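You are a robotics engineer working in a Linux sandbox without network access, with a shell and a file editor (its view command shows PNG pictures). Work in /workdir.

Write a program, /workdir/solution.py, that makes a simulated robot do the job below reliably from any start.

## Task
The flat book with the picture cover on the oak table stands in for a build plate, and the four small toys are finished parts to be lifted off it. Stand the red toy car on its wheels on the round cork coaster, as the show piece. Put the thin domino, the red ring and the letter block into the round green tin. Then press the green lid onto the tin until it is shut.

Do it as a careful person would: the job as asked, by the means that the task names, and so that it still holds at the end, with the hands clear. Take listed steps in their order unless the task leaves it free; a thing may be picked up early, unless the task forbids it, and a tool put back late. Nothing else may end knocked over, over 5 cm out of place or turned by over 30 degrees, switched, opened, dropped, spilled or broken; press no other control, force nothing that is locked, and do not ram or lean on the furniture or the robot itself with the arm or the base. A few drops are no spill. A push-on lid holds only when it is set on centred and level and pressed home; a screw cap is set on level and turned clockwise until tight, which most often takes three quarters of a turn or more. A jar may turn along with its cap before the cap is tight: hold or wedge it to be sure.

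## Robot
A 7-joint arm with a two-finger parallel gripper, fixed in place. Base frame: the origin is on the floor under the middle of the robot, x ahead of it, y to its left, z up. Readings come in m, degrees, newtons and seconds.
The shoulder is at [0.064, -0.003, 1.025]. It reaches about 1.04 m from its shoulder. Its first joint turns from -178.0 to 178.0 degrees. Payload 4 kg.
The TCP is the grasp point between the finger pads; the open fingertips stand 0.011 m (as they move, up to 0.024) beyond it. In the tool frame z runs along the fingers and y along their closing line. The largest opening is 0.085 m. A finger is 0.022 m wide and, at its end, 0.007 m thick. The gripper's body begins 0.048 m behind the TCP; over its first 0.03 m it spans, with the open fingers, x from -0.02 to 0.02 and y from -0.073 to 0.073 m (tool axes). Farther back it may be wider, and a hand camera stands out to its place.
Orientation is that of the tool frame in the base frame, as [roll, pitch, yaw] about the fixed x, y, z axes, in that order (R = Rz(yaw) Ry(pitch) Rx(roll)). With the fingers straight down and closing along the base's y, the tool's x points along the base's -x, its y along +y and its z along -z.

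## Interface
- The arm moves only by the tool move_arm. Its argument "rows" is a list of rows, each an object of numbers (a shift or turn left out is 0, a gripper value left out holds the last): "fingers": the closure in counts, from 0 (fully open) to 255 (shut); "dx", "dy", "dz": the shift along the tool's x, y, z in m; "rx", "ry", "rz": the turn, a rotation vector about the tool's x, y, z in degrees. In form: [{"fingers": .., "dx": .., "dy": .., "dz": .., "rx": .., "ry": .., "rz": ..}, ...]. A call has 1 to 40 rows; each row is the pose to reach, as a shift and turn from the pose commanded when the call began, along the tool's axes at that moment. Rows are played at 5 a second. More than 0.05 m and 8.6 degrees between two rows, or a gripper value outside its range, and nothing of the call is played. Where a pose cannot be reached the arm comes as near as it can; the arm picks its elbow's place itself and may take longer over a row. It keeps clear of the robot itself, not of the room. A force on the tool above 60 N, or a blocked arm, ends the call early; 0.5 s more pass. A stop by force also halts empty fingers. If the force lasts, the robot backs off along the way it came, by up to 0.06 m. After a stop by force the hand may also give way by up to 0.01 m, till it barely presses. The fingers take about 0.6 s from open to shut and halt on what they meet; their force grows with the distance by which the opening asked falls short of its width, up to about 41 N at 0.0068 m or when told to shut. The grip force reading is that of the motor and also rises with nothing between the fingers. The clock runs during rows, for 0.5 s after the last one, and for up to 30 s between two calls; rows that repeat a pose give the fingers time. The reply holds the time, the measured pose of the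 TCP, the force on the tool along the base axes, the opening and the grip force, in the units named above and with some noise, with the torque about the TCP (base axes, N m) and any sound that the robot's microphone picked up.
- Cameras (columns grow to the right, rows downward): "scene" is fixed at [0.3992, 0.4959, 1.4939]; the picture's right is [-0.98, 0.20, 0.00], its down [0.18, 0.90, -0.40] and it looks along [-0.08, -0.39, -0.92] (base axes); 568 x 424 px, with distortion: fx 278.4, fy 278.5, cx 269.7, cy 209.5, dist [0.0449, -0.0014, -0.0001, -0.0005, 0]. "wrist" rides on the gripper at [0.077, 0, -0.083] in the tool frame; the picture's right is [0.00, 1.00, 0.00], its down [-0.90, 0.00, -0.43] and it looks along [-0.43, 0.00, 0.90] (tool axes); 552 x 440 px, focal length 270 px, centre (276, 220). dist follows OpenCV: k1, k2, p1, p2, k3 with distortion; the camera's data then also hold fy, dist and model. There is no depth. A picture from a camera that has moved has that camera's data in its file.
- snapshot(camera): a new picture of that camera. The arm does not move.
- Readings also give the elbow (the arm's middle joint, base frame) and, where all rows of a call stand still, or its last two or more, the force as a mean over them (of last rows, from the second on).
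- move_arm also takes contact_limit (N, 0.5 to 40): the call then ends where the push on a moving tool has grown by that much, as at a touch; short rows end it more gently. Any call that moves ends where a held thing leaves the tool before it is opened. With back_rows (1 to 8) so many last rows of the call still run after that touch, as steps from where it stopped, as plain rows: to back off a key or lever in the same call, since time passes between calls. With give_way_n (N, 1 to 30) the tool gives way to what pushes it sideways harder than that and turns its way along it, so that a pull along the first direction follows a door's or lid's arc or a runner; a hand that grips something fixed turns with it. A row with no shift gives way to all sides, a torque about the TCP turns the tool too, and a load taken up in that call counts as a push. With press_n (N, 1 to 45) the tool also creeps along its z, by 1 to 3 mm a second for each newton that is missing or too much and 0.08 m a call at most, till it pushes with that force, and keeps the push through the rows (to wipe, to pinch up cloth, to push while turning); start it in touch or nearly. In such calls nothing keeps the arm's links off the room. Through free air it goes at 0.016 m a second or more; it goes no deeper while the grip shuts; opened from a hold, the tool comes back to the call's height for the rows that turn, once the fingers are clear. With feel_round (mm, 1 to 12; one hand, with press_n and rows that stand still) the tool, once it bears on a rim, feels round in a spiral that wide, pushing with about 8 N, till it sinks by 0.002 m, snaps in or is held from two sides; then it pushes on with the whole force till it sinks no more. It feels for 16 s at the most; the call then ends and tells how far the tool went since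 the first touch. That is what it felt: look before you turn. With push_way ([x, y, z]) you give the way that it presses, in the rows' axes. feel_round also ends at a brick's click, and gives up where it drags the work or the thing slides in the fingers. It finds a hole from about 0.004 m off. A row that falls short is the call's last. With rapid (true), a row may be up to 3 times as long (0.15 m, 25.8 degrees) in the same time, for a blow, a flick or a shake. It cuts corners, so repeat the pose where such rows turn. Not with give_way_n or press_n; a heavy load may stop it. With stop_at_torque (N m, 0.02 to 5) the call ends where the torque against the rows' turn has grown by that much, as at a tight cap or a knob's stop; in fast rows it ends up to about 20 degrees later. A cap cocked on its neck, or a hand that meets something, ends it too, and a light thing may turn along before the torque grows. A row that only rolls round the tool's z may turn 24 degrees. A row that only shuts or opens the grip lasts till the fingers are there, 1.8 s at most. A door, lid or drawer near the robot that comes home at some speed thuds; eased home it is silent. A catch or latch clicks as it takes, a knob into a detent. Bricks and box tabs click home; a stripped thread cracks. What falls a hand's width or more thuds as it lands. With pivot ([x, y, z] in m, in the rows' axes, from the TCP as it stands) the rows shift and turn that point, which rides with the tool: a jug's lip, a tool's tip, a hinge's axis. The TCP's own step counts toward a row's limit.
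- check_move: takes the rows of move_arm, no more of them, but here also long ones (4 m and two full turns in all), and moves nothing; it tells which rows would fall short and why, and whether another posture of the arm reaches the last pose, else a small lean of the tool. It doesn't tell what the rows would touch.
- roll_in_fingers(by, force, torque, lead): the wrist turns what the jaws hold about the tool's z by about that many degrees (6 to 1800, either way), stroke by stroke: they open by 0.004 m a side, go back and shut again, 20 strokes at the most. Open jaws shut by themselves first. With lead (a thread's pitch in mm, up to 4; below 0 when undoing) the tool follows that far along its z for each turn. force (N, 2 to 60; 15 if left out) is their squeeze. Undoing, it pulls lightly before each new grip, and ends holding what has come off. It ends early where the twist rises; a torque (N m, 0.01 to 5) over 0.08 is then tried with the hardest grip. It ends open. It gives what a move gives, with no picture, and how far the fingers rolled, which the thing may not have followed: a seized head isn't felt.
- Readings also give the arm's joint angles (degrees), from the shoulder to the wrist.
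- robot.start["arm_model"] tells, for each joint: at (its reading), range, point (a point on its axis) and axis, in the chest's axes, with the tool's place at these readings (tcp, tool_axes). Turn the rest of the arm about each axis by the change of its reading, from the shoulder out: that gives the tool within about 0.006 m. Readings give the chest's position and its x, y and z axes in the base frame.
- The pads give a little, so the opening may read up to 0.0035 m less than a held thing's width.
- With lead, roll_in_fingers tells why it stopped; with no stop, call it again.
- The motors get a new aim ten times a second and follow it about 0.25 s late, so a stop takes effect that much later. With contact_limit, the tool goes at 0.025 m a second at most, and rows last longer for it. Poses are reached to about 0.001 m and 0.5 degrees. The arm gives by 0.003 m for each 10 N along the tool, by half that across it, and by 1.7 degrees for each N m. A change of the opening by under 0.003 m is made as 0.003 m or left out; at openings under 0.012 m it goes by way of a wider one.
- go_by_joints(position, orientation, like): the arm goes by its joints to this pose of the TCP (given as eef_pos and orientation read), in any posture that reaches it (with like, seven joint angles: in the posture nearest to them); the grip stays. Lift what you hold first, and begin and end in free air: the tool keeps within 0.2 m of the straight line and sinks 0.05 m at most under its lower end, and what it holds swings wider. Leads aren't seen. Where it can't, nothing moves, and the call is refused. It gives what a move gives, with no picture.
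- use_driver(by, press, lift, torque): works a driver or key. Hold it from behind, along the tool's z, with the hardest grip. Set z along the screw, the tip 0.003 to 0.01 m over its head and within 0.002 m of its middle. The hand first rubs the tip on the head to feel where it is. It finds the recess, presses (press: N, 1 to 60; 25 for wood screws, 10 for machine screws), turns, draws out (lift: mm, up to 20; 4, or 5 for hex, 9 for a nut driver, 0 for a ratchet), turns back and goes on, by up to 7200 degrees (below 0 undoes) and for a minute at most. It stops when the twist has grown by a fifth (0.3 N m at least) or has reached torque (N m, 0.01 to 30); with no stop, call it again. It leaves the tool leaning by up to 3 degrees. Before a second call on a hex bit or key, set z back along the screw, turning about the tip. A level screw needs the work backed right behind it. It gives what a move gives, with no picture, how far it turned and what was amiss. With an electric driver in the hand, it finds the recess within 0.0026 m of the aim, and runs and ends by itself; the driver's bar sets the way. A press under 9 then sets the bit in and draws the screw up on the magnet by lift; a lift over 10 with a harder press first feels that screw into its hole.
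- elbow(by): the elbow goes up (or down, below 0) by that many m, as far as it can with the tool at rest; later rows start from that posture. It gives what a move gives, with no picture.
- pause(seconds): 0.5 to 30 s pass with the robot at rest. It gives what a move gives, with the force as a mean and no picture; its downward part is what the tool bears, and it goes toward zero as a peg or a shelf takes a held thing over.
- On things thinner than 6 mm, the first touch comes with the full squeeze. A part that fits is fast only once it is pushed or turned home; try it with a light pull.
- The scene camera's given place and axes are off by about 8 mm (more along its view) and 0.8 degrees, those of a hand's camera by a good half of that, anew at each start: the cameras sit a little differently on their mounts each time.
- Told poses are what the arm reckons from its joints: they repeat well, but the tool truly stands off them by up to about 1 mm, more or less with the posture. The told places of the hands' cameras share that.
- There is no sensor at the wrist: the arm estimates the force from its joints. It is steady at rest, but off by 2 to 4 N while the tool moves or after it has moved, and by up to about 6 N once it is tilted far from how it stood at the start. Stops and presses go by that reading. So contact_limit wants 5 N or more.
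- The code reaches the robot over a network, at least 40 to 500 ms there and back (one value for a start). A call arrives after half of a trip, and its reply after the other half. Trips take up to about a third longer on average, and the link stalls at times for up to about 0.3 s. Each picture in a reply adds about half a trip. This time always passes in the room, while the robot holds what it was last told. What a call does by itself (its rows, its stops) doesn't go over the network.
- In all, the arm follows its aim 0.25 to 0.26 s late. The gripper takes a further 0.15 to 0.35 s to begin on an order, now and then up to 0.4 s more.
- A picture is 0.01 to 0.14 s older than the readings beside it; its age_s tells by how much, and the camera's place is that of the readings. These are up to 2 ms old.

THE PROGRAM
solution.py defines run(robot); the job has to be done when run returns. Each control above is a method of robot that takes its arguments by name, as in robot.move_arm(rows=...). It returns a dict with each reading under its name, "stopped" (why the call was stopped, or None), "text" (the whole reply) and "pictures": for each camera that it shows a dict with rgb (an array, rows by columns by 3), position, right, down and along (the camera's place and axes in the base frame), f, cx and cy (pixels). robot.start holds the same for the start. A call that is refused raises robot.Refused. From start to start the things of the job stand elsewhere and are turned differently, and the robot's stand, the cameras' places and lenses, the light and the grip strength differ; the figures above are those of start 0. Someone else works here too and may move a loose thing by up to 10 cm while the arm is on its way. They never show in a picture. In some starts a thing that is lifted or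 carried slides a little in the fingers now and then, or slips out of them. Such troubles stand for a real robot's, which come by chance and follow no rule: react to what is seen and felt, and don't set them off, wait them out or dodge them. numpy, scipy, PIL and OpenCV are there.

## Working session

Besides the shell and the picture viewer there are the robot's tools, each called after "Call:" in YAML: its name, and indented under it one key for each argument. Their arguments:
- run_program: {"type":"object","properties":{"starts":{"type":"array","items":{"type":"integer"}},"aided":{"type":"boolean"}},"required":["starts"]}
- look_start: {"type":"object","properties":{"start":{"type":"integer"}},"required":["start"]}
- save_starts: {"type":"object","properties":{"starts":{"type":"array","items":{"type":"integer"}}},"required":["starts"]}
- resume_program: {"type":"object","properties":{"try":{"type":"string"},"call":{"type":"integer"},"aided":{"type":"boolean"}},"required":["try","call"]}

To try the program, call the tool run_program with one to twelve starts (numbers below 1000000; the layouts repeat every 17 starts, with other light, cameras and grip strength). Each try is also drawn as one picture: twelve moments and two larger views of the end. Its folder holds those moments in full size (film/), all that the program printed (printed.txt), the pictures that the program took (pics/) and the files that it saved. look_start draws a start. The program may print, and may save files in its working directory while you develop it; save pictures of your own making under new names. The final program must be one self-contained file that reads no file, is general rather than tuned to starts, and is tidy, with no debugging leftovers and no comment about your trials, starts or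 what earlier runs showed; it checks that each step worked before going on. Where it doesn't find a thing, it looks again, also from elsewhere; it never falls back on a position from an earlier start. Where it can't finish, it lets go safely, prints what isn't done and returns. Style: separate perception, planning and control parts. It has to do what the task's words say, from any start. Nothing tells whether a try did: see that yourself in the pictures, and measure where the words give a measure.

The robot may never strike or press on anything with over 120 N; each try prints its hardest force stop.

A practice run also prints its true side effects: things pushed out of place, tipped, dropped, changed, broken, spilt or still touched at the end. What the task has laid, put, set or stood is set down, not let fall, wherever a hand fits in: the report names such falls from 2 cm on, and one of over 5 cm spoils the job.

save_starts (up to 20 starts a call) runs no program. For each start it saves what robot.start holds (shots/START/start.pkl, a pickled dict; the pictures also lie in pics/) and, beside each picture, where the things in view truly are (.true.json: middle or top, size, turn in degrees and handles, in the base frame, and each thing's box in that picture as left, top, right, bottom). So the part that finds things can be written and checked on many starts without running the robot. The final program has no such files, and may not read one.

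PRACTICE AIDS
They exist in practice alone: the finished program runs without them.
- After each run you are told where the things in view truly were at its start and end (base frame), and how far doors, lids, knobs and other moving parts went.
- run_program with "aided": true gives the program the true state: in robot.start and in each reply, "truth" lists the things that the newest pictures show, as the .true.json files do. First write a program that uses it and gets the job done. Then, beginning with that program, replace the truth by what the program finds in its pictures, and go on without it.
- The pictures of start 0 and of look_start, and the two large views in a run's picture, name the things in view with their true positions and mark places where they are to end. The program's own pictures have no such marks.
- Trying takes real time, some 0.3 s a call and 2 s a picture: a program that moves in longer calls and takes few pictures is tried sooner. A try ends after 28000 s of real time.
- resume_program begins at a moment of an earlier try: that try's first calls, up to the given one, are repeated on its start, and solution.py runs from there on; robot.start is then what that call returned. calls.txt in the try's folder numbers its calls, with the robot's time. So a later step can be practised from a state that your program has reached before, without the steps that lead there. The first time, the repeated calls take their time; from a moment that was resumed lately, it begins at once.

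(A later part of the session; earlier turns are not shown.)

```bash
cd /workdir && cat src/a_head.py && sed -n 1,420p src/b_perc.py
```

```text
"""Stand the toy car on the coaster, put the other toys into the tin and press the lid on.

The file has four parts: perception (pictures to poses), planning (poses to hand poses and
paths), control (the arm's calls) and the job, which ties them together and checks each step.
Lengths are in metres, angles in degrees, and poses in the robot's base frame.
"""

import itertools
import re
from contextlib import suppress
from dataclasses import dataclass, replace
from functools import cached_property, partial

import cv2
import numpy as np
from scipy import fft, ndimage
from scipy.optimize import least_squares
from scipy.spatial.transform import Rotation

# ======================================================================================
# Geometry
# ======================================================================================

UP = np.array([0.0, 0.0, 1.0])
TABLE_TOP = 0.76
FULL_OPENING = 0.085


def bearing(vector):
    """The direction of a vector seen from above."""
    return float(np.degrees(np.arctan2(vector[1], vector[0])))


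def level_vector(heading):
    return np.array([np.cos(np.radians(heading)), np.sin(np.radians(heading)), 0.0])


def level_distance(a, b):
    return float(np.hypot(a[0] - b[0], a[1] - b[1]))


def wrapped(angle, period=360.0):
    return (angle + period / 2) % period - period / 2


def at_height(point, z):
    return np.array([point[0], point[1], z])


def turn(axis, angle):
    return Rotation.from_euler(axis, angle, degrees=True).as_matrix()


def circle(radius, z=0.0, centre=(0.0, 0.0), count=72):
    angles = np.linspace(0.0, 2 * np.pi, count, endpoint=False)
    return np.column_stack([centre[0] + radius * np.cos(angles),
                            centre[1] + radius * np.sin(angles), np.full(count, z)])


def rectangle(length, width, z=0.0):
    return np.array([(a * length / 2, b * width / 2, z)
                     for a, b in ((1, 1), (-1, 1), (-1, -1), (1, -1))])


def fingertip_reach(opening):
    """How far the fingertips stand beyond the TCP: they swing forward as they shut."""
    swing = 0.0376 - (FULL_OPENING - opening) / 2
    return 0.011 + 0.92 * (np.sqrt(0.0571 ** 2 - swing ** 2) - 0.043)


def finger_parts(opening):
    """The corners of the convex bodies that enclose the fingers, in the tool's frame."""
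    gap, tip = opening / 2, fingertip_reach(opening)
    pad = [(0.0125, gap - 0.001, tip + 0.001), (0.0125, gap + 0.009, tip + 0.001),
           (0.0125, gap - 0.001, tip - 0.04), (0.0125, gap + 0.017, tip - 0.035)]
    links = [(0.016, gap - 0.003, tip - 0.036), (0.016, gap + 0.036, tip - 0.045),
             (0.02, 0.0, -0.05), (0.02, 0.075, -0.06), (0.02, 0.0, -0.08)]
    return [np.array([(face * x, side * y, z) for x, y, z in part for face in (-1, 1)])
            for part in (pad, links) for side in (-1, 1)]


@dataclass(frozen=True, eq=False)
class Pose:
    position: np.ndarray
    axes: np.ndarray

    @classmethod
    def level(cls, position, yaw=0.0):
        return cls(np.array(position, float), turn("z", yaw))

    @classmethod
    def of_tool(cls, readings):
        axes = Rotation.from_euler("xyz", readings["orientation"], degrees=True).as_matrix()
        return cls(np.array(readings["eef_pos"], float), axes)

    @classmethod
    def of_camera(cls, picture):
        axes = np.column_stack([picture["right"], picture["down"], picture["along"]])
        return cls(np.array(picture["position"], float), Rotation.from_matrix(axes).as_matrix())

    @property
    def yaw(self):
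        return bearing(self.axes[:, 0])

    @property
    def tilt(self):
        return float(np.degrees(np.arccos(min(1.0, abs(self.axes[2, 2])))))

    def apply(self, points):
        return np.asarray(points) @ self.axes.T + self.position

    def inverse(self):
        return Pose(-self.axes.T @ self.position, self.axes.T)

    def shifted(self, shift):
        return Pose(self.position + shift, self.axes)

    def raised(self, by):
        return self.shifted(by * UP)

    def angle_to(self, other):
        return float(np.degrees(Rotation.from_matrix(self.axes.T @ other.axes).magnitude()))

    def nudged(self, change):
        """Shifted by change[:3] and turned about its origin by change[3:] (radians)."""
        return Pose(self.position + change[:3],
                    Rotation.from_rotvec(change[3:]).as_matrix() @ self.axes)

    def __matmul__(self, other):
        return Pose(self.apply(other.position), self.axes @ other.axes)


# ======================================================================================
# Perception
# ======================================================================================

class View:
    """A picture of the wrist camera, with the geometry to go between it and the room."""

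    def __init__(self, picture, tool, opening, mount_error):
        self.rgb = np.asarray(picture["rgb"], np.uint8)
        self.told = Pose.of_camera(picture)
        self.focal = np.array([picture["f"], picture.get("fy", picture["f"])], float)
        self.middle = np.array([picture["cx"], picture["cy"]], float)
        self.fingers = [tool.apply(part) for part in finger_parts(opening)]
        self.remount(mount_error)

    def remount(self, mount_error):
        """Take the camera to sit off its told place by this shift and turn."""
        self.camera = self.told @ Pose.level(np.zeros(3)).nudged(mount_error)
        self.clear = np.ones(self.rgb.shape[:2], np.uint8)
        for part in self.fingers:
            self.hide(part)

    def project(self, points):
        local = (np.asarray(points) - self.camera.position) @ self.camera.axes
        return local[..., :2] / np.maximum(local[..., 2:], 1e-3) * self.focal + self.middle

    def on_level(self, pixels, z):
        """Where the rays through these pixels meet the level plane at height z."""
        flat = (np.asarray(pixels, float) - self.middle) / self.focal
        rays = np.concatenate([flat, np.ones_like(flat[..., :1])], -1) @ self.camera.axes.T
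        reach = (z - self.camera.position[2]) / np.minimum(rays[..., 2:], -0.05)
        return self.camera.position + reach * rays

    def field(self):
        """The middle of the part of the table that is in view, and how far that part reaches."""
        middle = self.on_level(self.middle, TABLE_TOP)
        return middle, float(np.linalg.norm(middle - self.camera.position))

    def pixel_size(self, point):
        depth = (point - self.camera.position) @ self.camera.axes[:, 2]
        return max(depth, 0.02) / self.focal[0]

    def hide(self, points):
        """Mark what lies behind the convex body with these corners as not to be seen."""
        corners = np.clip(self.project(points), -5000, 5000).round().astype(np.int32)
        cv2.fillConvexPoly(self.clear, cv2.convexHull(corners), 0)

    def is_clear(self, pixels):
        return sample(self.clear, pixels, cv2.INTER_NEAREST) > 0

    def read(self, channel, points):
        """A channel's values at these points of the room, NaN where they can't be seen."""
        pixels = self.project(points)
        return np.where(self.is_clear(pixels), sample(getattr(self, channel), pixels), np.nan)

    @cached_property
    def _logs(self):
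        return np.log(cv2.GaussianBlur(self.rgb.astype(np.float32), (0, 0), 0.6) + 14.0)

    @cached_property
    def brightness(self):
        return self._logs.mean(axis=2)

    @property
    def usual_brightness(self):
        return float(np.median(self.brightness[self.clear > 0]))

    @cached_property
    def red_light(self):
        return self._logs[..., 0].copy()

    @cached_property
    def redness(self):
        return self._logs[..., 0] - self._logs[..., 1]

    @cached_property
    def red_paint(self):
        """From 0 on wood and paper to 1 on red paint, whatever the shading."""
        return np.clip((self.redness - 0.3) / 0.55, 0.0, 1.0)

    @cached_property
    def green_paint(self):
        return np.clip((0.15 - self.redness) / 0.5, 0.0, 1.0)

    @cached_property
    def blueness(self):
        return self._logs[..., 2] - self._logs[..., 0]

    @cached_property
    def colour(self):
        return np.dstack([self.brightness, 2.0 * self.redness, self.blueness])


def sample(image, pixels, interpolation=cv2.INTER_LINEAR):
    """An image's values at a list or a grid of pixel places; 0 outside of it."""
    grid = np.asarray(pixels, np.float32)
    if grid.ndim == 2:
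        return sample(image, grid[None], interpolation)[0]
    return cv2.remap(image, np.ascontiguousarray(grid), None, interpolation)


def ray_meeting(first, first_pixels, second, second_pixels):
    """The heights at which pairs of rays come closest, and the level gaps that remain there."""
    low, high = ((first.on_level(first_pixels, z) - second.on_level(second_pixels, z))[:, :2]
                 for z in (0.0, 1.0))
    slope = high - low
    heights = -np.sum(low * slope, axis=1) / (np.sum(slope * slope, axis=1) + 1e-12)
    return heights, low + heights[:, None] * slope


def matched_details(views):
    """For pairs of views, the pixels of details near the table's top that both show."""
    sift = cv2.SIFT_create(nfeatures=1500, contrastThreshold=0.015)
    details = []
    for view in views:
        keys, descriptors = sift.detectAndCompute(
            cv2.cvtColor(view.rgb, cv2.COLOR_RGB2GRAY),
            cv2.erode(view.clear, np.ones((15, 15), np.uint8)))
        if len(keys) >= 10:
            details.append((view, np.array([key.pt for key in keys]) - 0.25, descriptors))
    pairs = []
    for (one, one_at, one_looks), (two, two_at, two_looks) in itertools.combinations(details, 2):
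        matches = [best for best, rival in cv2.BFMatcher().knnMatch(one_looks, two_looks, k=2)
                   if best.distance < 0.8 * rival.distance]
        one_at = one_at[[match.queryIdx for match in matches]]
        two_at = two_at[[match.trainIdx for match in matches]]
        heights, gaps = ray_meeting(one, one_at, two, two_at)
        sound = (np.linalg.norm(gaps, axis=1) < 0.02) & (abs(heights - TABLE_TOP) < 0.07)
        if sound.sum() >= 8:
            pairs.append((one, one_at[sound], two, two_at[sound]))
    return pairs


def estimate_mount_error(views):
    """How the camera truly sits on the hand, as a shift and a turn from its told place.

    It is the place for which the rays to one detail from different views meet best.
    Also returns the number of matched details that it rests on.
    """
    pairs = matched_details(views)

    def misses(mount_error):
        for view in views:
            view.remount(mount_error)
        gaps = [ray_meeting(*pair)[1].ravel() / 0.001 * min(1.0, np.sqrt(40 / len(pair[1])))
                for pair in pairs]
        return np.concatenate(gaps + [mount_error[:3] / 0.004, mount_error[3:] / 0.008])

    mount_error = least_squares(misses, np.zeros(6), loss="cauchy", x_scale=0.001).x
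    misses(mount_error)
    return mount_error, sum(len(pair[1]) for pair in pairs)


# How far a fit may stray from its guess: shifts along x, y, z and turns (radians) about them.
ON_TABLE = np.array([0.02, 0.02, 0.0005, 1e-4, 1e-4, 0.3])
LYING_LEVEL = np.array([0.02, 0.02, 0.006, 1e-4, 1e-4, 0.3])
NEARLY_LEVEL = np.array([0.02, 0.02, 0.01, 0.05, 0.05, 0.3])
PROPPED_UP = np.array([0.02, 0.02, 0.01, 0.3, 0.3, 0.3])

PERCHED = 0.045     # about how high over the table a toy lies that has fallen onto another


class Shape:
    """What a thing looks like. Its origin is the middle of its foot, x runs along its length."""

    name = ""
    radius = 0.0            # of the upright cylinder that holds it
    height = 0.0
    channel = "colour"      # the channel of a view in which its edges show best
    edge_step = 0.06        # the least change of that channel that counts as an edge
    plan = ()               # convex outlines in one level plane, to find it from above
    bodies = ()             # convex bodies whose silhouettes give its exact pose
    polarities = ()         # per body 1 if the channel falls outward, -1 if it rises; () if either
    bodies_merge = False    # whether they form one silhouette together
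    other_looks = ()        # the shapes that it shows when it lies otherwise
    yaws = (0,)             # the turns that look different from above
    rests = (0.008,)        # about how high over the table its foot may be
    freedom = LYING_LEVEL
    most_tilt = 0           # by how much it may rest aslant on something
    cell = 0.001            # the resolution at which to search for it
    slack = 0.0007          # how far off its outline an edge may lie
    least_support = 0.55    # the part of its visible outline that has to show as an edge
    least_seen = 0.5        # the part of its outline that has to be in sight

    @property
    def envelope(self):
        """The corners of a convex body that holds it."""
        return np.vstack([circle(self.radius, z, count=24) for z in (0.0, self.height)])

    def has_its_look(self, view, pose):
        raise NotImplementedError


def typical(values, percentile=50):
    """The median, or another percentile, of the values that could be seen."""
    values = values[np.isfinite(values)]
    return float(np.percentile(values, percentile)) if len(values) >= 3 else np.nan


def spread(values):
    return typical(values, 85) - typical(values, 15)


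class Car(Shape):
    name = "toy car"
    radius, height = 0.066, 0.062
    channel, edge_step, polarities = "red_paint", 0.25, (1, 1)
    plan = (rectangle(0.116, 0.036, 0.04),)
    bodies = tuple(
        np.array([(x, side * 0.0168, z) for x, z in profile for side in (-1, 1)])
        for profile in (
            [(-0.0612, 0.013), (-0.0612, 0.033), (-0.0445, 0.039), (0.0255, 0.039),
             (0.0612, 0.028), (0.0612, 0.013)],
            [(-0.0445, 0.039), (-0.0335, 0.0603), (0.0125, 0.0603), (0.0255, 0.039)]))
    bodies_merge = True
    envelope = np.vstack([rectangle(0.11, 0.066, z) for z in (0.0, 0.034)] + list(bodies))
    wheels = rectangle(0.072, 0.049)
    yaws = range(0, 180, 6)
    most_tilt = 24
    cell = 0.002
    least_support = 0.5

    def has_its_look(self, view, pose):
        spine = [(x, y, 0.04) for x in np.linspace(-0.05, 0.05, 11) for y in (-0.008, 0, 0.008)]
        return typical(view.read("red_paint", pose.apply(spine)), 45) > 0.3


class Ring(Shape):
    name = "red ring"
    radius, height = 0.029, 0.022
    channel, edge_step, polarities = "red_paint", 0.25, (1,)
    plan = (circle(0.0284, 0.013), circle(0.014, 0.013))
    bodies = (np.vstack([circle(0.0204 + 0.008 * np.cos(a), 0.011 + 0.0105 * np.sin(a), count=48)
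                         for a in np.radians(np.arange(-75, 76, 15))]),)
    rests = (0.008, PERCHED)
    cell = 0.0015

    def has_its_look(self, view, pose):
        """Its wall is red all round, and its hole is not."""
        wall = view.read("redness", pose.apply(circle(0.022, 0.016, count=24)))
        hole = view.read("redness", pose.apply(np.vstack([circle(r, 0.011, count=12)
                                                          for r in (0.003, 0.007)])))
        return typical(wall, 75) > max(0.6, typical(hole, 15) + 0.4) and typical(wall, 25) > 0.25


class RingOnEdge(Ring):
    """The ring when it has landed on its edge and stands like a wheel."""
    height = 0.056
    bodies = (Pose(np.array([0.0, 0.0107, 0.0275]), turn("x", 90)).apply(0.97 * Ring.bodies[0]),)
    plan = (bodies[0] * [1, 1.2, 0] + 0.0275 * UP,)
    yaws = range(0, 180, 10)
    rests = (0.004,)
    slack = 0.001
    least_support, least_seen = 0.72, 0.7

    def has_its_look(self, view, pose):
        """Its tread is bright red, and seen so nearly edge on that it can't be lying flat."""
        tread = pose.apply([(0.027 * np.sin(a), y, 0.0275 + 0.027 * np.cos(a))
                            for a in np.radians(np.arange(-60, 61, 10)) for y in (-0.003, 0.003)])
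        sight = pose.inverse().apply(view.camera.position)
        return (abs(sight[1]) < 0.55 * np.linalg.norm(sight)
                and typical(view.read("redness", tread), 30) > 0.6
                and typical(view.read("red_light", tread)) > view.usual_brightness - 0.6)


class DominoBack(Shape):
    """The domino when it lies face down: a plain, cream oblong."""
    radius, height = 0.026, 0.008
    plan = (rectangle(0.0475, 0.0236, height),)
    bodies = plan
    yaws = range(0, 180, 6)
    slack = 0.001
    least_support, least_seen = 0.82, 0.8

    def has_its_look(self, view, pose):
        face = pose.apply([(x, y, self.height) for x in np.linspace(-0.02, 0.02, 11)
                           for y in np.linspace(-0.008, 0.008, 5)])
        redness, blueness, brightness = (
            view.read(channel, face) for channel in ("redness", "blueness", "brightness"))
        return (-0.06 < typical(redness) < 0.14 and -0.45 < typical(blueness) < 0.02
                and spread(blueness) < 0.17 and spread(brightness) < 0.3
                and typical(brightness, 5) > view.usual_brightness - 0.3)


class Domino(Shape):
    name = "domino"
    radius, height = DominoBack.radius, DominoBack.height
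    other_looks = (DominoBack(),)
    pips = np.array([(0.0113, 0.0), (0.0057, 0.0056), (0.0057, -0.0056), (0.0169, 0.0056),
                     (0.0169, -0.0056), (-0.0066, -0.0056), (-0.0178, 0.0056)]) * [1, -1]
    channel, edge_step, polarities = "brightness", 0.04, (1,) + (-1,) * len(pips)
    plan = (rectangle(0.047, 0.0232, height), *(circle(0.0017, 0.008, pip, 12) for pip in pips))
    bodies = plan
    yaws = range(0, 360, 6)
    rests = (0.008, PERCHED)
    least_support = 0.42

    def has_its_look(self, view, pose):
        """Its pips are dark, and its two halves are of one hue."""
        depths = [typical(view.read("brightness", pose.apply(circle(0.004, self.height, pip, 8))))
                  - view.read("brightness", pose.apply([(*pip, self.height)]))[0]
                  for pip in self.pips]
        hues = [typical(view.read("blueness", pose.apply(circle(0.0075, self.height, (x, 0), 24))))
                for x in (-0.012, 0.012)]
        return np.sum(np.array(depths) > 0.07) >= 6 and abs(hues[0] - hues[1]) < 0.38


class BlockBack(Shape):
    """The letter block when it lies upside down: a cube with a plain, wooden top."""

    radius, height = 0.024, 0.034
    plan = (rectangle(0.033, 0.033, height - 0.001),)
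    bodies = (np.vstack([*plan, rectangle(0.033, 0.033, 0.001)]), *plan)
    yaws = range(0, 90, 6)
    rests = (0.004,)
    slack = 0.0014
    least_support, least_seen = 0.82, 0.8

    def has_its_look(self, view, pose):
        face = pose.apply([(x, y, self.height)
                           for x, y in itertools.product(np.linspace(-0.012, 0.012, 7), repeat=2)])
        redness, blueness = (view.read(channel, face) for channel in ("redness", "blueness"))
        return 0.0 < typical(redness) < 0.45 and typical(blueness) < -0.3 and spread(blueness) < 0.2


class Block(Shape):
    name = "letter block"
    radius, height = BlockBack.radius, BlockBack.height
    other_looks = (BlockBack(),)
    channel, edge_step, polarities = "red_light", 0.04, (-1, 1)
    plan = (rectangle(0.0294, 0.0294, height), rectangle(0.0254, 0.0254, height))
    bodies = plan
    yaws = range(0, 90, 6)
    least_support = 0.62

    def has_its_look(self, view, pose):
        """Each of its faces has a dark frame round a cream field."""
        contrasts = []
        for yaw in (0, 90, 180, 270):
            side = pose @ Pose.level(np.zeros(3), yaw)
            frame, field = (side.apply([(x, y, self.height) for y in np.linspace(-0.008, 0.008, 7)])
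                            for x in (0.0137, 0.0102))
            contrasts.append(typical(view.read("red_light", field) - view.read("red_light", frame)))
        hue = typical(view.read("redness", pose.apply(circle(0.0102, self.height))))
        return np.sum(np.array(contrasts) > 0.12) >= 3 and -0.08 < hue < 0.3


class Coaster(Shape):
    name = "coaster"
    radius, height = 0.05, 0.006
    plan = (circle(radius, height),)
    bodies = plan
    rests, freedom = (0.0,), ON_TABLE
    cell, slack = 0.002, 0.0015
    least_support, least_seen = 0.65, 0.25

    def has_its_look(self, view, pose):
        """Cork is speckled, but all of one hue, and more orange than the wood round it."""
        rings = [pose.apply(circle(r, self.height, count=round(r * 1800)))
                 for r in np.arange(0.02, 0.046, 0.005)]
        speckle = typical(np.concatenate([abs(np.diff(view.read("brightness", r))) for r in rings]))
        cork = view.read("blueness", np.vstack(rings))
        wood = view.read("blueness", pose.apply(circle(0.063)))
        return (speckle > 0.018 and 0.1 < typical(view.read("redness", np.vstack(rings))) < 0.6
                and spread(cork) < 0.35 and typical(cork) < typical(wood) - 0.07)


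class Tin(Shape):
    name = "tin"
    radius, height = 0.098, 0.085
    floor, wall = 0.004, 0.003
    plan = (circle(0.097, height, count=144),)
    bodies = plan
    rests, freedom = (0.0,), ON_TABLE
    cell, slack = 0.002, 0.0018
    least_support, least_seen = 0.72, 0.4

    def has_its_look(self, view, pose):
        """Its inside is bare, grey metal."""
        inside = pose.apply(np.vstack([circle(r, self.height) for r in (0.06, 0.075, 0.09)]))
        shade = typical(view.read("brightness", inside)) - view.usual_brightness
        return -0.25 < typical(view.read("redness", inside), 70) < 0.18 and shade > -1.0


class Lid(Shape):
    name = "lid"
    radius, height = 0.101, 0.034
    top = 0.015
    channel, edge_step, polarities = "green_paint", 0.2, (1,)
    plan = (circle(0.1, 0.013),)
    bodies = (np.vstack([circle(r, z, count=144)
                         for r, z in ((0.1, 0.0), (0.1, 0.0127), (0.0987, top))]),)
    seat = 0.072    # the height of its foot over the tin's, when it is on
    rests, freedom = (0.0, seat + 0.005), NEARLY_LEVEL
    most_tilt = 35
    cell, slack = 0.002, 0.0015
    least_support, least_seen = 0.75, 0.4

    def has_its_look(self, view, pose):
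        face = np.vstack([circle(r, self.top) for r in (0.04, 0.06, 0.08)])
        return typical(view.read("redness", pose.apply(face))) < -0.25


CAR, RING, RING_ON_EDGE, DOMINO, BLOCK = Car(), Ring(), RingOnEdge(), Domino(), Block()
COASTER, TIN, LID = Coaster(), Tin(), Lid()


def stances(toy):
    """The ways in which a toy may rest that call for different holds."""
    return (RING, RING_ON_EDGE) if toy is RING else (toy,)


@dataclass(frozen=True, eq=False)
class Sighting:
    pose: Pose
    support: float   # the part of the visible outline that shows as an edge
    seen: float      # the part of the outline that is in sight

    @property
    def merit(self):
```

```bash
cd /workdir && sed -n 420,800p src/b_perc.py; cat dev/replay129.py; cat dev/intin.py; cat dev/edge.py; cat dev/replay.py
```

```text
    def merit(self):
        """How well it fits. A pose aslant or up on something is rare, so it counts for less."""
        is_rare = self.pose.tilt > 6 or self.pose.position[2] > TABLE_TOP + 0.025
        return (self.support - 0.15 * is_rare) * self.seen ** 0.3


def walk_outline(corners, spacing):
    """Points along a convex hull in a plane: corner pairs, the mix between them, and normals."""
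    order = cv2.convexHull(corners.astype(np.float32), returnPoints=False).ravel()
    following = np.roll(order, -1)
    sides = corners[following] - corners[order]
    lengths = np.linalg.norm(sides, axis=1) + 1e-9
    ends = np.cumsum(lengths)
    count = int(np.clip(ends[-1] / spacing, 6, 400))
    way = (np.arange(count) + 0.5) * ends[-1] / count
    side = np.searchsorted(ends, way)
    mix = (1.0 - (ends[side] - way) / lengths[side])[:, None]
    normals = sides[side][:, ::-1] * [1, -1] / lengths[side, None]
    return order[side], following[side], mix, normals


def silhouette(shape, pose, view):
    """Points of a shape (in its own frame) that lie on its outline, and their pixel normals."""
    corners = [view.project(pose.apply(body)) for body in shape.bodies]
    points, normals = [], []
    for index, body in enumerate(shape.bodies):
        start, end, mix, outward = walk_outline(corners[index], 2.5)
        along = body[start] * (1 - mix) + body[end] * mix
        outside = np.ones(len(along), bool)
        if shape.bodies_merge:
            probes = view.project(pose.apply(along)) + outward
            for other in corners[:index] + corners[index + 1:]:
                hull = cv2.convexHull(other.astype(np.float32))
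                outside &= [cv2.pointPolygonTest(hull, tuple(p), False) < 0 for p in probes]
        points.append(along[outside])
        normals.append(outward[outside] * (shape.polarities[index] if shape.polarities else 1))
    return np.vstack(points), np.vstack(normals)


def edge_offsets(shape, view, pixels, normals, span):
    """How far along each normal the likeliest edge lies, in pixels; NaN where there is none."""
    steps = np.arange(-span - 1.5, span + 1.6, 0.5)
    lines = pixels[:, None] + steps[None, :, None] * normals[:, None]
    across = normals[:, None, ::-1] * [1, -1]
    profile = np.atleast_3d(sum(sample(getattr(view, shape.channel), lines + side * across)
                                for side in (-1, 0, 1)) / 3)
    change = profile[:, :-4] - profile[:, 4:]
    strength = change[..., 0] if shape.polarities else np.linalg.norm(change, axis=2)
    clear = view.is_clear(lines)
    before, middle, after = strength[:, :-2], strength[:, 1:-1], strength[:, 2:]
    is_edge = (middle >= before) & (middle > after) & (middle > shape.edge_step)
    is_edge &= clear[:, :-6] & clear[:, 6:]
    places = steps[3:-3]
    merit = np.where(is_edge, middle * np.exp(-0.5 * (places / (0.7 * span)) ** 2), 0.0)
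    rows, best = np.arange(len(pixels)), merit.argmax(axis=1)
    bend = (before - 2 * middle + after)[rows, best]
    fine = 0.25 * (before - after)[rows, best] / np.minimum(bend, -1e-6)
    return np.where(is_edge[rows, best], places[best] + fine, np.nan)


def outline_edges(shape, pose, view, span):
    """The outline's points in sight, their normals, their edges' offsets, and the part in sight."""
    points, normals = silhouette(shape, pose, view)
    pixels = view.project(pose.apply(points))
    seen = view.is_clear(pixels - 2 * normals) & view.is_clear(pixels + 2 * normals)
    offsets = edge_offsets(shape, view, pixels, normals, span)
    return points[seen], normals[seen], offsets[seen], seen.mean()


def fit(shape, guess, views, freedom, doubt=0.004):
    """Move a guessed pose until the shape's outline lies on edges in all of these views.

    Blur and glare make an outline look wider or narrower, so each view's swell is fitted too.
    """
    leeway = np.concatenate([freedom, np.full(len(views), 0.5)])
    change = np.zeros(len(leeway))
    for shrink in (1.0, 1.0, 0.5, 0.25, 0.0):
        pose, ties = guess.nudged(change[:6]), []
        for view in views:
            span = max(2.0, round(min(shrink * doubt / view.pixel_size(pose.position), 40.0)))
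            points, normals, offsets, _ = outline_edges(shape, pose, view, span)
            found = np.isfinite(offsets)
            points, normals = points[found], normals[found]
            aims = np.sum(view.project(pose.apply(points)) * normals, axis=1) + offsets[found]
            ties.append((view, points, normals, aims, 0.3 * span))
        count = sum(len(tie[1]) for tie in ties)
        if count < 10:
            break

        def misses(trial):
            moved, parts = guess.nudged(trial[:6]), [trial / leeway]
            for (view, points, normals, aims, scale), swell in zip(ties, trial[6:]):
                miss = np.sum(view.project(moved.apply(points)) * normals, axis=1) + swell - aims
                softened = np.sign(miss) * scale * np.sqrt(np.log1p((miss / scale) ** 2))
                parts.append(softened * np.sqrt(80.0 * len(views) / count))
            return np.concatenate(parts)

        change = least_squares(misses, change, x_scale=leeway, max_nfev=15).x
    pose = guess.nudged(change[:6])
    tolerance = max(1.1, shape.slack / views[-1].pixel_size(pose.apply(shape.plan[0][0])))
    _, _, offsets, seen = outline_edges(shape, pose, views[-1], max(3.0, round(tolerance + 1.5)))
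    on_edge = abs(offsets - np.clip(change[-1], -1.0, 1.0)) < tolerance
    return Sighting(pose, float(on_edge.mean()) if len(on_edge) else 0.0, seen)


def fit_resting(shape, guess, views, doubt=0.004):
    """Fit a shape as it usually lies, or else aslant, where that fits clearly better."""
    usual = fit(shape, Pose.level(guess.position, guess.yaw), views, shape.freedom, doubt)
    if guess.tilt > 6:
        starts = [guess]
    elif shape.most_tilt and 0.2 < usual.support < 0.75:
        middle = Pose.level(shape.height / 2 * UP)
        starts = [usual.pose @ middle @ Pose(np.zeros(3), turn("x", roll)) @ middle.inverse()
                  for roll in (-15, 0, 15)]
    else:
        return usual
    aslant = [fit(shape, start, views, PROPPED_UP, doubt) for start in starts]
    return max([usual] + [sighting for sighting in aslant
                          if 6 < sighting.pose.tilt < shape.most_tilt and sighting.support > 0.65],
               key=lambda sighting: sighting.merit)


def outline_shows(shape, sighting):
    return sighting.support >= shape.least_support and sighting.seen >= shape.least_seen


def edge_directions(image, edge_step):
    """Per pixel a complex number with twice the edge's direction, of size 1 at a clear edge."""
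    image = cv2.GaussianBlur(image, (0, 0), 0.7)
    across, down = cv2.Sobel(image, cv2.CV_32F, 1, 0), cv2.Sobel(image, cv2.CV_32F, 0, 1)
    slope = np.atleast_3d(across + 1j * down)
    return (slope ** 2).sum(axis=2) / ((abs(slope) ** 2).sum(axis=2) + (2.5 * edge_step) ** 2)


def plan_template(shape, yaw, size):
    """The shape's plan as edge directions round pixel (0, 0), and the weight of each pixel."""
    directions, weights = np.zeros((size, size), np.complex64), np.zeros((size, size), np.float32)
    for outline in shape.plan:
        corners = (outline @ turn("z", yaw).T)[:, :2] / shape.cell
        start, end, mix, normals = walk_outline(corners, 0.7)
        columns, rows = (corners[start] * (1 - mix) + corners[end] * mix).round().astype(int).T
        np.add.at(directions, (rows, columns), (normals[:, 0] + 1j * normals[:, 1]) ** 2)
        np.add.at(weights, (rows, columns), 1.0)
    return directions / weights.sum(), weights / weights.sum()


def propose(shape, view, foot, within, count=3):
    """Rough poses within a distance of foot, where the plan matches the view seen from above."""
    size = fft.next_fast_len(int(2 * (within + shape.radius) / shape.cell) + 4)
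    offsets = np.stack(np.meshgrid(*[(np.arange(size) - size // 2) * shape.cell] * 2), axis=-1)
    plane = np.dstack([offsets + foot[:2], np.full((size, size), foot[2] + shape.plan[0][0, 2])])
    pixels = view.project(plane)
    clear = cv2.erode(view.is_clear(pixels).astype(np.uint8), np.ones((5, 5))).astype(np.float32)
    field = edge_directions(sample(getattr(view, shape.channel), pixels), shape.edge_step)
    field, clear = fft.fft2((field * clear).astype(np.complex64)), fft.rfft2(clear)
    best, best_yaw = np.zeros((size, size)), np.zeros((size, size))
    for yaw in shape.yaws:
        directions, weights = plan_template(shape, yaw, size)
        match = fft.ifft2(field * fft.fft2(directions).conj()).real
        seen = fft.irfft2(clear * fft.rfft2(weights).conj(), (size, size))
        score = np.where(seen > 0.8 * shape.least_seen, match / np.sqrt(np.maximum(seen, 0.1)), 0.0)
        best_yaw[score > best] = yaw
        best = np.maximum(best, score)
    best[np.linalg.norm(offsets, axis=-1) > within] = 0.0
    is_peak = (best == ndimage.maximum_filter(best, int(0.02 / shape.cell))) & (best > 0.15)
    peaks = sorted(zip(*np.nonzero(is_peak)), key=lambda peak: -best[peak])
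    return [Pose.level(at_height(plane[peak], foot[2]), best_yaw[peak]) for peak in peaks[:count]]


def candidates(shape, view, near=None, within=None, last_seen=None):
    """Sightings within a distance of a place, or else anywhere in view, credible or not."""
    if near is None:
        near, within = view.field()
    guesses = [guess for rest in shape.rests
               for guess in propose(shape, view, at_height(near, TABLE_TOP + rest), within)]
    if shape is CAR:
        guesses += [guess @ Pose.level(np.zeros(3), 180) for guess in guesses]
    if last_seen is not None and view.is_clear(view.project([last_seen.position])).all():
        guesses.append(last_seen)
    doubt = 0.012 if shape in (CAR, LID) else 2.5 * shape.cell
    return [fit_resting(shape, guess, [view], doubt) for guess in guesses]


def is_credible(shape, view, sighting):
    return (sighting.pose.position[2] < TABLE_TOP + max(shape.rests) + 0.028
            and outline_shows(shape, sighting) and shape.has_its_look(view, sighting.pose))


def find(shape, views, near=None, within=None, last_seen=None):
    """The pose of a shape as one of these views shows it best, or None."""
    for look in (shape, *shape.other_looks):
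        sightings = [sighting for view in views
                     for sighting in candidates(look, view, near, within, last_seen)
                     if is_credible(look, view, sighting)]
        if sightings:
            return max(sightings, key=lambda sighting: sighting.merit).pose
    return None


def refine(shape, pose, views):
    """The pose near this one that fits all of these views at once, or None."""
    for look in (shape, *shape.other_looks):
        sighting = fit_resting(look, pose, views)
        if outline_shows(look, sighting):
            return sighting.pose
    return None

from load import *
from edge import views_of,mk
V=views_of('035_start129')
m,n=estimate_mount_error([mk(p,np.zeros(6)) for _,p in V[1:7]]); print(m,n)
ims=[]
for k,(name,p) in enumerate(V):
    if 12<=k<=43:
        v=mk(p,m); r={s.name.split()[-1]:find(s,[v]) for s in (DOMINO,BLOCK,TIN)}
        print(k,name,v.camera.position.round(2),{a:b.position.round(3).tolist() for a,b in r.items() if b})
        im=v.rgb.copy()
        if r['domino']: draw(v,DOMINO,r['domino'],im)
        im=cv2.resize(im,None,fx=0.55,fy=0.55,interpolation=cv2.INTER_AREA); cv2.putText(im,str(k),(4,14),0,0.5,(255,255,0),1)
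        if k<36: ims.append(im)
sheet(ims,'dev/v.png',6)
from load import *
from edge import views_of,mk
ims=[]
for d in sorted(glob.glob(f'runs/{sys.argv[1]}')):
    V=views_of(d[5:]); best=None
    for name,p in V[::-1]:
        v=mk(p,np.zeros(6))
        if v.camera.position[2]<0.98 or v.camera.axes[2,2]>-0.95: continue
        t=find(TIN,[v])
        if t is not None and np.linalg.norm(v.project([t.position+0.085*UP])[0]-v.middle)<40: best=v; break
    im=best.rgb[70:370,126:426].copy(); cv2.putText(im,f'{d[9:]} {name}/{V[-1][0]}',(4,14),0,0.5,(255,255,0),1); ims.append(im)
sheet(ims,'dev/v.png',6)
from load import *
import json
from PIL import Image
st=pickle.load(open(sorted(glob.glob('shots/*/start.pkl'))[0],'rb'))
cam=Planner(st).camera
def views_of(run):
    V=[]
    for f in sorted(glob.glob(f'runs/{run}/pics/*_wrist.png')):
        p=json.load(open(f[:-3]+'json')); p['rgb']=np.array(Image.open(f).convert('RGB'))
        V.append((f.split('/')[-1][:-10],p))
    V.sort(key=lambda v:int(v[0]))
    return V
def mk(p,m): return View(p,Pose.of_camera(p)@cam.inverse(),0.085,m)
if __name__=='__main__':
    V=views_of('031_start104')
    print([v[0] for v in V[:40]])
    m,n=estimate_mount_error([mk(p,np.zeros(6)) for _,p in V[1:7]]); print(m,n)
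    true=Pose.level([0.576,-0.072,0.76],164)
    ims=[]
    for name,p in V[25:62]:
        v=mk(p,m); px=v.project([true.position+0.028*UP])[0]
        vis=v.is_clear(px[None])[0]
        t=time.time(); C=candidates(RING_ON_EDGE,v)
        good=[c for c in C if level_distance(c.pose.position,true.position)<0.02]
        print(name,'vis',vis,px.round(), [(((c.pose.position-true.position)*1000).round(1).tolist(),round(c.pose.yaw),round(c.support,2),round(c.seen,2),bool(is_credible(RING_ON_EDGE,v,c))) for c in good],
              'others',[(round(c.support,2),bool(is_credible(RING_ON_EDGE,v,c))) for c in C if c not in good])
        if vis and len(ims)<18:
            im=draw(v,RING_ON_EDGE,good[0].pose) if good else v.rgb.copy()
            im=np.pad(im,((60,60),(60,60),(0,0)))[int(px[1]):int(px[1])+120,int(px[0]):int(px[0])+120]
            im=cv2.resize(im,None,fx=2,fy=2,interpolation=cv2.INTER_NEAREST); cv2.putText(im,name,(3,14),0,0.5,(255,255,0),1); ims.append(im)
    sheet(ims,'dev/v.png',6)
from load import *
from multiprocessing import Pool
def work(f):
    L=load_log(f); last={}; out=[]; TT={}
    for i,l in enumerate(L):
        T=truth_of(l); TT.update(T)
        for n,near,w,p in l.get('finds',[]):
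            sh=[s for s in NAMES.values() if s.name==n][0]
            if 'survey' not in l['tag'] and sh in (RING,DOMINO,BLOCK,CAR,LID) and sh in TT:
                v=view_of(l,l['mount']); t=time.time(); q=find(sh,[v],near,w,last.get(sh))
                e=lambda P:None if P is None else (round(1000*level_distance(P.position,TT[sh][0].position),1),round(1000*(P.position[2]-TT[sh][0].position[2])))
                out.append((f[5:-8],i,l['tag'][-30:],n,e(p and Pose(*p)),e(q),time.time()-t))
            if p: last[sh]=Pose(*p)
    return out
if __name__=='__main__':
    R=sum(Pool(2).map(work,sorted(glob.glob(f'runs/{sys.argv[1]}/log.pkl'))),[])
    print(len(R),'max time',max(r[6] for r in R))
    for n in sorted({r[3] for r in R}):
        for k in (4,5):
            e=np.array([r[k] for r in R if r[3]==n and r[k]]); print(n,k,len(e),np.percentile(abs(e),[50,95,100],axis=0).T.ravel())
    for r in R:
        if (r[4] is None)!=(r[5] is None) or r[5] and (r[5][0]>5 or abs(r[5][1])>9): print(*r[:6])
```

```bash
cd /workdir && cat src/c_plan.py src/d_ctrl.py
```

```text
# ======================================================================================
# Planning
# ======================================================================================

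CLUTTER_TOP = TABLE_TOP + 0.035   # flat things that lie about stay under this height
CAMERA_LEAN = 25                  # the lean of the hand at which its camera looks straight down
FINGER_HALF_WIDTH = 0.011
HAND_HANG, HAND_GIRTH = 0.025, 0.09   # how far the empty hand reaches under and round the TCP
HAND_BACK = np.vstack([circle(0.045, z, count=12) for z in (-0.08, -0.12, -0.16)]
                      + [rectangle(0.03, 0.08, -0.068) + [0.08, 0.0, 0.0]])


@dataclass(frozen=True)
class Hold:
    """How the fingers take a thing. Heights count from its foot."""
    width: float
    play: float         # by how much the fingers open wider than that
    height: float       # where the pads are to hold it
    tips: float         # how far down the shut fingertips reach
    period: float       # the turn after which it offers the same grip
    length: float = 0.0     # of the gripped sides, if it may be taken askew and swing into line
    release: float = 0.012  # by how much the fingers open to let it go
    yaw: float = 0.0        # of the hand from the thing's length
    aside: float = 0.0      # how far to the thing's left the fingers take it


# The usual hold of each thing comes first.
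HOLDS = {
    CAR: [Hold(width=0.036, play=0.034, height=0.036, tips=0.023, period=180, release=0.025)],
    DOMINO: [Hold(width=0.024, play=0.02, height=0.004, tips=0.001, period=180, length=0.022),
             *(Hold(width=0.047, play=0.02, height=0.004, tips=0.001, period=180, length=0.017,
                    yaw=90, aside=aside) for aside in (-0.006, 0.006))],
    RING: [Hold(width=0.058, play=0.02, height=0.011, tips=0.003, period=15)],
    RING_ON_EDGE: [Hold(width=0.021, play=0.024, height=0.044, tips=0.03, period=180, length=0.02),
                   Hold(width=0.057, play=0.02, height=0.028, tips=0.018, period=180, yaw=90)],
    BLOCK: [Hold(width=0.034, play=0.02, height=0.017, tips=0.008, period=90, length=0.034)],
    LID: [Hold(width=0.021, play=0.024, height=0.029, tips=LID.top + 0.003, period=15,
               release=0.025)],
}

# Each toy's usual place in the tin: its direction from the tin's middle, and its distance.
SLOTS = {DOMINO: (0, 0.045), RING: (120, 0.033), RING_ON_EDGE: (120, 0.033), BLOCK: (240, 0.045)}


@dataclass(frozen=True, eq=False)
class Grasp:
    hold: Hold
    tool: Pose
    opening: float

    def likeness(self, other):
        """1 where two grasps put the fingers in the same places, and less the more they differ."""
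        mine, theirs = (grasp.tool.apply([(0, side * grasp.opening / 2, 0) for side in (-1, 1)])
                        for grasp in (self, other))
        gap = min(max(map(level_distance, mine, fingers)) for fingers in (theirs, theirs[::-1]))
        return 1 / (1 + gap / 0.02)


@dataclass(frozen=True, eq=False)
class Load:
    shape: Shape
    hold: Hold
    grip: Pose      # the thing's pose in the tool's frame
    origin: Pose    # the tool's pose when it took the thing


def hand_pose(position, heading, lean=0.0):
    """The tool with its fingers down, its camera toward heading and its tips swung that way."""
    return Pose(np.array(position, float), turn("z", heading) @ turn("x", 180) @ turn("y", lean))


def heading_of(tool):
    return bearing(tool.axes[:, 1]) + 90.0


def hand_clearance(grasp, obstacles):
    """The least gap between the hand and the upright cylinders round these things."""
    points = np.vstack([HAND_BACK] + [(part[:, None] + part[None]).reshape(-1, 3) / 2
                                      for part in finger_parts(grasp.opening)])
    points, least = grasp.tool.apply(points), np.inf
    for shape, pose in obstacles.items():
        beside = np.linalg.norm((points - pose.position)[:, :2], axis=1) - shape.radius
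        if shape is TIN and level_distance(grasp.tool.position, pose.position) < TIN.radius:
            beside = -beside - TIN.wall
        above = points[:, 2] - pose.position[2] - shape.height
        least = min(least, np.maximum(beside, above).min())
    return least


def route(start, goal, obstacles, hang, girth):
    """Poses that lead up, over whatever stands between, and down to the goal.

    hang and girth tell how far the hand and its load reach under and round the TCP.
    """
    if level_distance(start.position, goal.position) < 0.012 and start.angle_to(goal) < 10:
        return [goal]
    line = np.linspace(start.position, goal.position, 40)
    tops = [pose.position[2] + shape.height for shape, pose in obstacles.items()
            if min(level_distance(point, pose.position) for point in line) < shape.radius + girth]
    cruise = max(tops + [CLUTTER_TOP]) + hang + 0.018
    return [end.raised(max(0.0, cruise - end.position[2])) for end in (start, goal)] + [goal]


def is_same_place(shape, one, other):
    """Whether two sightings show a thing that has stayed where it was."""
    period = HOLDS[shape][0].period if shape in HOLDS and len(shape.yaws) > 1 else 1.0
    return (level_distance(one.position, other.position) < 0.007
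            and abs(wrapped(one.yaw - other.yaw, period)) < 7.0)


def stands_on_coaster(car, coaster):
    """Whether the car is level with all four wheels on the cork."""
    farthest = max(level_distance(wheel, coaster.position) for wheel in car.apply(CAR.wheels))
    rise = car.position[2] - coaster.position[2] - COASTER.height
    return farthest < COASTER.radius - 0.002 and abs(rise) < 0.008 and car.tilt < 8


def lies_in_tin(toy, tin):
    return (level_distance(toy.position, tin.position) < TIN.radius - 0.008
            and toy.position[2] < tin.position[2] + TIN.height - 0.02)


def covers(lid, tin):
    return level_distance(lid.position, tin.position) < LID.radius + TIN.radius - 0.02


def sits_on_tin(lid, tin):
    return (level_distance(lid.position, tin.position) < 0.008 and lid.tilt < 2.5
            and abs(lid.position[2] - tin.position[2] - LID.seat) < 0.005)


class Planner:
    """Chooses hand poses that this arm can reach."""

    def __init__(self, start):
        model = start["arm_model"]
        base, shoulder, elbow, wrist = (np.array(model["point"][joint]) for joint in (0, 1, 3, 5))
        self.shoulder = at_height(base, shoulder[2]) + start["chest position"]
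        self.upper_arm, self.forearm = (np.linalg.norm(elbow - end) for end in (shoulder, wrist))
        self.hand_length = np.linalg.norm(wrist - model["tcp"])
        self.camera = Pose.of_tool(start).inverse() @ Pose.of_camera(start["pictures"]["wrist"])

    def azimuth(self, point):
        return bearing(point - self.shoulder)

    def wrist(self, tool):
        return tool.position - self.hand_length * tool.axes[:, 2]

    def overreach(self, tool):
        """How much farther from the shoulder the wrist would have to be than it can."""
        span = self.upper_arm + self.forearm - 0.015
        return max(0.0, np.linalg.norm(self.wrist(tool) - self.shoulder) - span)

    def is_cramped(self, tool):
        """Whether the elbow would be folded tight, or the upper arm stand nearly upright."""
        wrist = self.wrist(tool)
        elbow = self.shoulder + self.upper_arm * turn("z", self.azimuth(wrist)) @ turn("y", 10) @ UP
        return (np.linalg.norm(wrist - elbow) < self.forearm
                or np.linalg.norm(wrist - self.shoulder) < 0.8 * self.forearm)

    def swing(self, start, goal):
        """The turn about the vertical between two tool poses, the way that the wrist allows."""
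        start, goal = (self.azimuth(tool.position)
                       + wrapped(heading_of(tool) - self.azimuth(tool.position))
                       for tool in (start, goal))
        return goal - start

    def steps(self, start, goal, pace):
        """Poses on the straight way to the goal, one for each row of the arm."""
        swing, shift = self.swing(start, goal), goal.position - start.position
        rest = Rotation.from_matrix((turn("z", swing) @ start.axes).T @ goal.axes)
        angle = abs(swing) + np.degrees(rest.magnitude())
        count = int(np.ceil(max(np.linalg.norm(shift) / pace, angle / 7.5, 1)))
        return [Pose(start.position + part * shift, turn("z", part * swing) @ start.axes
                     @ Rotation.from_rotvec(part * rest.as_rotvec()).as_matrix())
                for part in np.arange(1, count + 1) / count]

    def viewpoint(self, target, distance, swing=0.0, lean=CAMERA_LEAN):
        """The tool pose whose camera looks at a point, leaning more or less to suit the arm."""
        for _ in range(7):
            tool = hand_pose(np.zeros(3), self.azimuth(target) + swing, lean)
            camera = tool @ self.camera
            tool = tool.shifted(target - distance * camera.axes[:, 2] - camera.position)
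            if self.overreach(tool):
                lean, swing = min(lean + 5, 55), 0.7 * swing
            elif self.is_cramped(tool):
                lean = max(lean - 5, 0)
        return tool

    def resting_pose(self, toward):
        """A pose high over the table, well within reach, in the direction of a point."""
        heading = self.azimuth(toward)
        return hand_pose(self.table_point(heading, 0.48) + 0.34 * UP, heading, 10)

    def table_point(self, azimuth, distance):
        return at_height(self.shoulder + distance * level_vector(azimuth), TABLE_TOP)

    def overviews(self):
        return [self.viewpoint(self.table_point(azimuth, 0.54), 0.45, lean=29)
                for azimuth in (-20, 15, 50)]

    def calibration_views(self, target):
        return [self.viewpoint(target, 0.27, swing, lean)
                for swing, lean in ((-75, 25), (-5, 0), (70, 40))]

    def search_views(self, shape, last_seen):
        """Viewpoints over a thing's last place, then round that place, then all over the table."""
        grid = [self.table_point(azimuth, distance)
                for azimuth in range(-30, 71, 25) for distance in (0.38, 0.66)]
        views = []
        if last_seen is not None:
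            top = last_seen.position + shape.height * UP
            outward = self.azimuth(top)
            views = [self.viewpoint(top, 0.21), self.viewpoint(top, 0.27, 40, 40),
                     self.viewpoint(top, 0.27, -40, 10)]
            views += [self.viewpoint(top + 0.09 * level_vector(outward + side), 0.28)
                      for side in (180, 90, -90)]
            grid.sort(key=lambda point: level_distance(point, top))
        return views + [self.viewpoint(point + shape.height * UP, 0.31) for point in grid]

    def way_to(self, point, middle):
        """The hand's lean and swing to bring a load to a point, even if that shifts outward.

        It comes from the middle of the table, so that the load stays off the table's edge.
        """
        outward = self.azimuth(point)
        farther = point + 0.09 * level_vector(outward) + 0.07 * UP
        lean, swing = CAMERA_LEAN, np.clip(wrapped(bearing(point - middle) - outward), -45, 45)
        while lean < 50 and self.overreach(hand_pose(farther, outward + swing, lean)):
            lean, swing = lean + 5, 0.7 * swing
        return lean, swing

    def grasp(self, shape, pose, obstacles, least_lean, heading_now, failures):
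        """The best way to take a thing: in reach, clear of others, and unlike those that failed."""
        outward = self.azimuth(pose.position)
        choices = []
        for hold in HOLDS[shape]:
            first = outward if shape in (RING, LID) else pose.yaw + hold.yaw
            skews = (0, -15, 15, -30, 30) if hold.length else (0,)
            for turns, skew, extra_lean in itertools.product(
                    np.arange(0, 360, hold.period), skews, (-20, -10, 0, 5, 10, 15, 25)):
                heading, lean = first + turns + skew, least_lean + extra_lean
                if abs(wrapped(heading - outward)) > 125 or lean > 55 or 0 <= lean < least_lean:
                    continue
                opening = hold.width + hold.play + hold.length * abs(np.sin(np.radians(skew)))
                grasp = Grasp(hold, pose @ grip_on(hold, heading - pose.yaw, lean), opening)
                cost = (1000 * max(0.0, 0.005 - hand_clearance(grasp, obstacles))
                        + 3000 * self.overreach(grasp.tool.raised(0.11))
                        + 16 * sum(grasp.likeness(failure) for failure in failures)
                        + 4 * (hold is not HOLDS[shape][0])
                        + 0.25 * (abs(skew) + abs(extra_lean))
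                        + 0.02 * abs(wrapped(heading - outward))
                        + 0.01 * abs(wrapped(heading - heading_now)))
                choices.append((cost, grasp))
        return min(choices, key=lambda choice: choice[0])[1]

    def set_down_pose(self, foot, grip, swing=0.0):
        """The tool pose, facing away from the robot, that stands a held thing level on a point.

        grip is the thing's pose in the tool's frame.
        """
        yaw = self.azimuth(foot) + swing - heading_of(grip.inverse())
        return Pose.level(foot, yaw) @ grip.inverse()

    def slot_pose(self, load, tin, contents):
        """The tool pose that rests a held toy on a free place in the tin, clear of the wall.

        contents holds the poses of the toys in it, counted from the middle of its foot.
        """
        toy, hold = load.shape, load.hold
        usual, distance = SLOTS[toy]
        taken = {other: pose.shifted(tin.position) for other, pose in contents.items()}
        choices = []
        for step, flip in itertools.product(range(-180, 180, 15), (0, 180)):
            direction = self.azimuth(tin.position) + usual + step
            foot = tin.position + distance * level_vector(direction) + TIN.floor * UP
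            swing = wrapped(direction + flip - self.azimuth(foot))
            if abs(swing) > 100:
                continue
            tool = self.set_down_pose(foot, load.grip, swing)
            letting_go = Grasp(hold, tool, hold.width + hold.release)
            overlaps = [max(0.0, toy.radius + other.radius - level_distance(foot, pose.position))
                        for other, pose in taken.items()]
            cost = (1000 * max(0.0, 0.002 - hand_clearance(letting_go, taken | {TIN: tin}))
                    + 1000 * np.linalg.norm(overlaps) + 0.02 * abs(step) + 0.01 * abs(swing))
            choices.append((cost, tool))
        return min(choices, key=lambda choice: choice[0])[1]


def grip_on(hold, heading, lean):
    """The tool's pose in the frame of the thing that it holds."""
    tool = hand_pose((0.0, hold.aside, hold.height), heading, lean)
    sine, cosine = np.sin(np.radians(lean)), np.cos(np.radians(lean))
    to_tips = (hold.height - hold.tips - FINGER_HALF_WIDTH * abs(sine)) / cosine
    return tool.shifted((to_tips - fingertip_reach(hold.width)) * tool.axes[:, 2])


# ======================================================================================
# Control
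# ======================================================================================

# Paces, as the way of one row.
BRISK, STEADY, CAREFUL, CREEPING = 0.04, 0.022, 0.005, 0.001
# How near a move has to come to its goal.
ROUGHLY, EXACTLY = 0.004, 0.0012


class Setback(Exception):
    """Something went otherwise than planned, so the step has to be taken up anew."""


class OutOfReach(Setback):
    """The arm has come as near as it can, which is not near enough."""


class Arm:
    """The robot's calls, with poses in the base frame and a watch on the grip."""

    def __init__(self, robot, planner):
        self.robot, self.planner = robot, planner
        self.readings = robot.start
        self.held_width = None
        self.heard_snap = False     # whether a push fit has snapped home, and not popped off since

    @property
    def tool(self):
        return Pose.of_tool(self.readings)

    @property
    def opening(self):
        return self.readings["width"]

    @property
    def is_wound_up(self):
        """Whether the shoulder has wound round so far that its joints may run to their ends."""
        _, forward_lean, twist, *_ = self.readings["joint angles"]
        return forward_lean < 0 or abs(twist) > 55

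    def picture(self):
        return self.robot.snapshot(camera="wrist")["pictures"]["wrist"]

    def _call(self, control, **arguments):
        """Use one of the robot's controls; returns why it stopped early, if it did."""
        try:
            self.readings = control(**arguments)
        except self.robot.Refused as refusal:
            raise Setback(f"the arm refused a move ({refusal})") from refusal
        for sound in re.findall(r"\b(snap|pop)\b", self.readings["text"]):
            self.heard_snap = sound == "snap"
        stopped = self.readings["stopped"] or ""
        if self.held_width and ("left the tool" in stopped or self.opening < self.held_width / 2):
            self.held_width = None
            raise Setback("the thing slipped out of the fingers")
        if self.held_width and abs(self.opening - self.held_width) > 0.0015:
            self.held_width = self.opening
            raise Setback("the thing has shifted in the fingers")
        return stopped

    def _play(self, goal, pace, **options):
        """Go straight to the goal; returns why the arm stopped on the way, if it did."""
        poses = self.planner.steps(self.tool, goal, pace)
        per_call = 39 if self.tool.angle_to(poses[0]) < 4 else 22    # under half a turn
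        for first in range(0, len(poses), per_call):
            back = self.tool.inverse()
            rows = [as_row(back @ pose) for pose in poses[first:first + per_call]]
            stopped = self._call(self.robot.move_arm, rows=rows + rows[-1:], **options)
            if stopped:
                return stopped
        return ""

    def unfold(self, tool):
        """Go to a pose in free air by the joints, elbow up and wrist untwisted."""
        angles = Rotation.from_matrix(tool.axes).as_euler("xyz", degrees=True)
        posture = [self.planner.azimuth(tool.position), 10, 0, 95, 0, 60, 0]
        self._call(self.robot.go_by_joints, position=tool.position.tolist(),
                   orientation=angles.tolist(), like=posture)

    def move(self, goal, pace, tolerance=ROUGHLY):
        """Go straight to a pose through free air."""
        for _ in range(3):
            miss = np.linalg.norm(goal.position - self.tool.position)
            if miss < tolerance and self.tool.angle_to(goal) < 800 * tolerance:
                return
            stopped = self._play(goal, pace)
            if stopped:
                raise Setback(f"the arm was stopped ({stopped})")
        if np.linalg.norm(goal.position - self.tool.position) > 0.01:
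            raise OutOfReach("the arm can't reach there")

    def feel_toward(self, goal, pace, force):
        """Go straight to a pose unless something is in the way; returns whether it touched."""
        return bool(self._play(goal, pace, contact_limit=force))

    def _set_fingers(self, opening):
        counts = float(np.clip(255 * (1 - opening / FULL_OPENING), 0, 255))
        self._call(self.robot.move_arm, rows=[{"fingers": counts}] * 2)

    def open(self, opening):
        self.held_width = None
        if abs(opening - self.opening) > 0.003:
            self._set_fingers(opening)

    def grip(self, width):
        """Shut the fingers; returns whether they now hold a thing of that width."""
        self._set_fingers(0.0)
        self.held_width = self.opening if abs(self.opening - width) < 0.005 else None
        return self.held_width is not None

    def press_down(self, force, **options):
        """Push straight down with a force."""
        way = self.tool.axes.T @ -UP
        self._call(self.robot.move_arm, rows=[{}] * 10, press_n=force, push_way=way.tolist(),
                   **options)


def as_row(change):
    turned = Rotation.from_matrix(change.axes).as_rotvec(degrees=True)
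    values = [*change.position.tolist(), *turned.tolist()]
    return dict(zip(("dx", "dy", "dz", "rx", "ry", "rz"), values))
```

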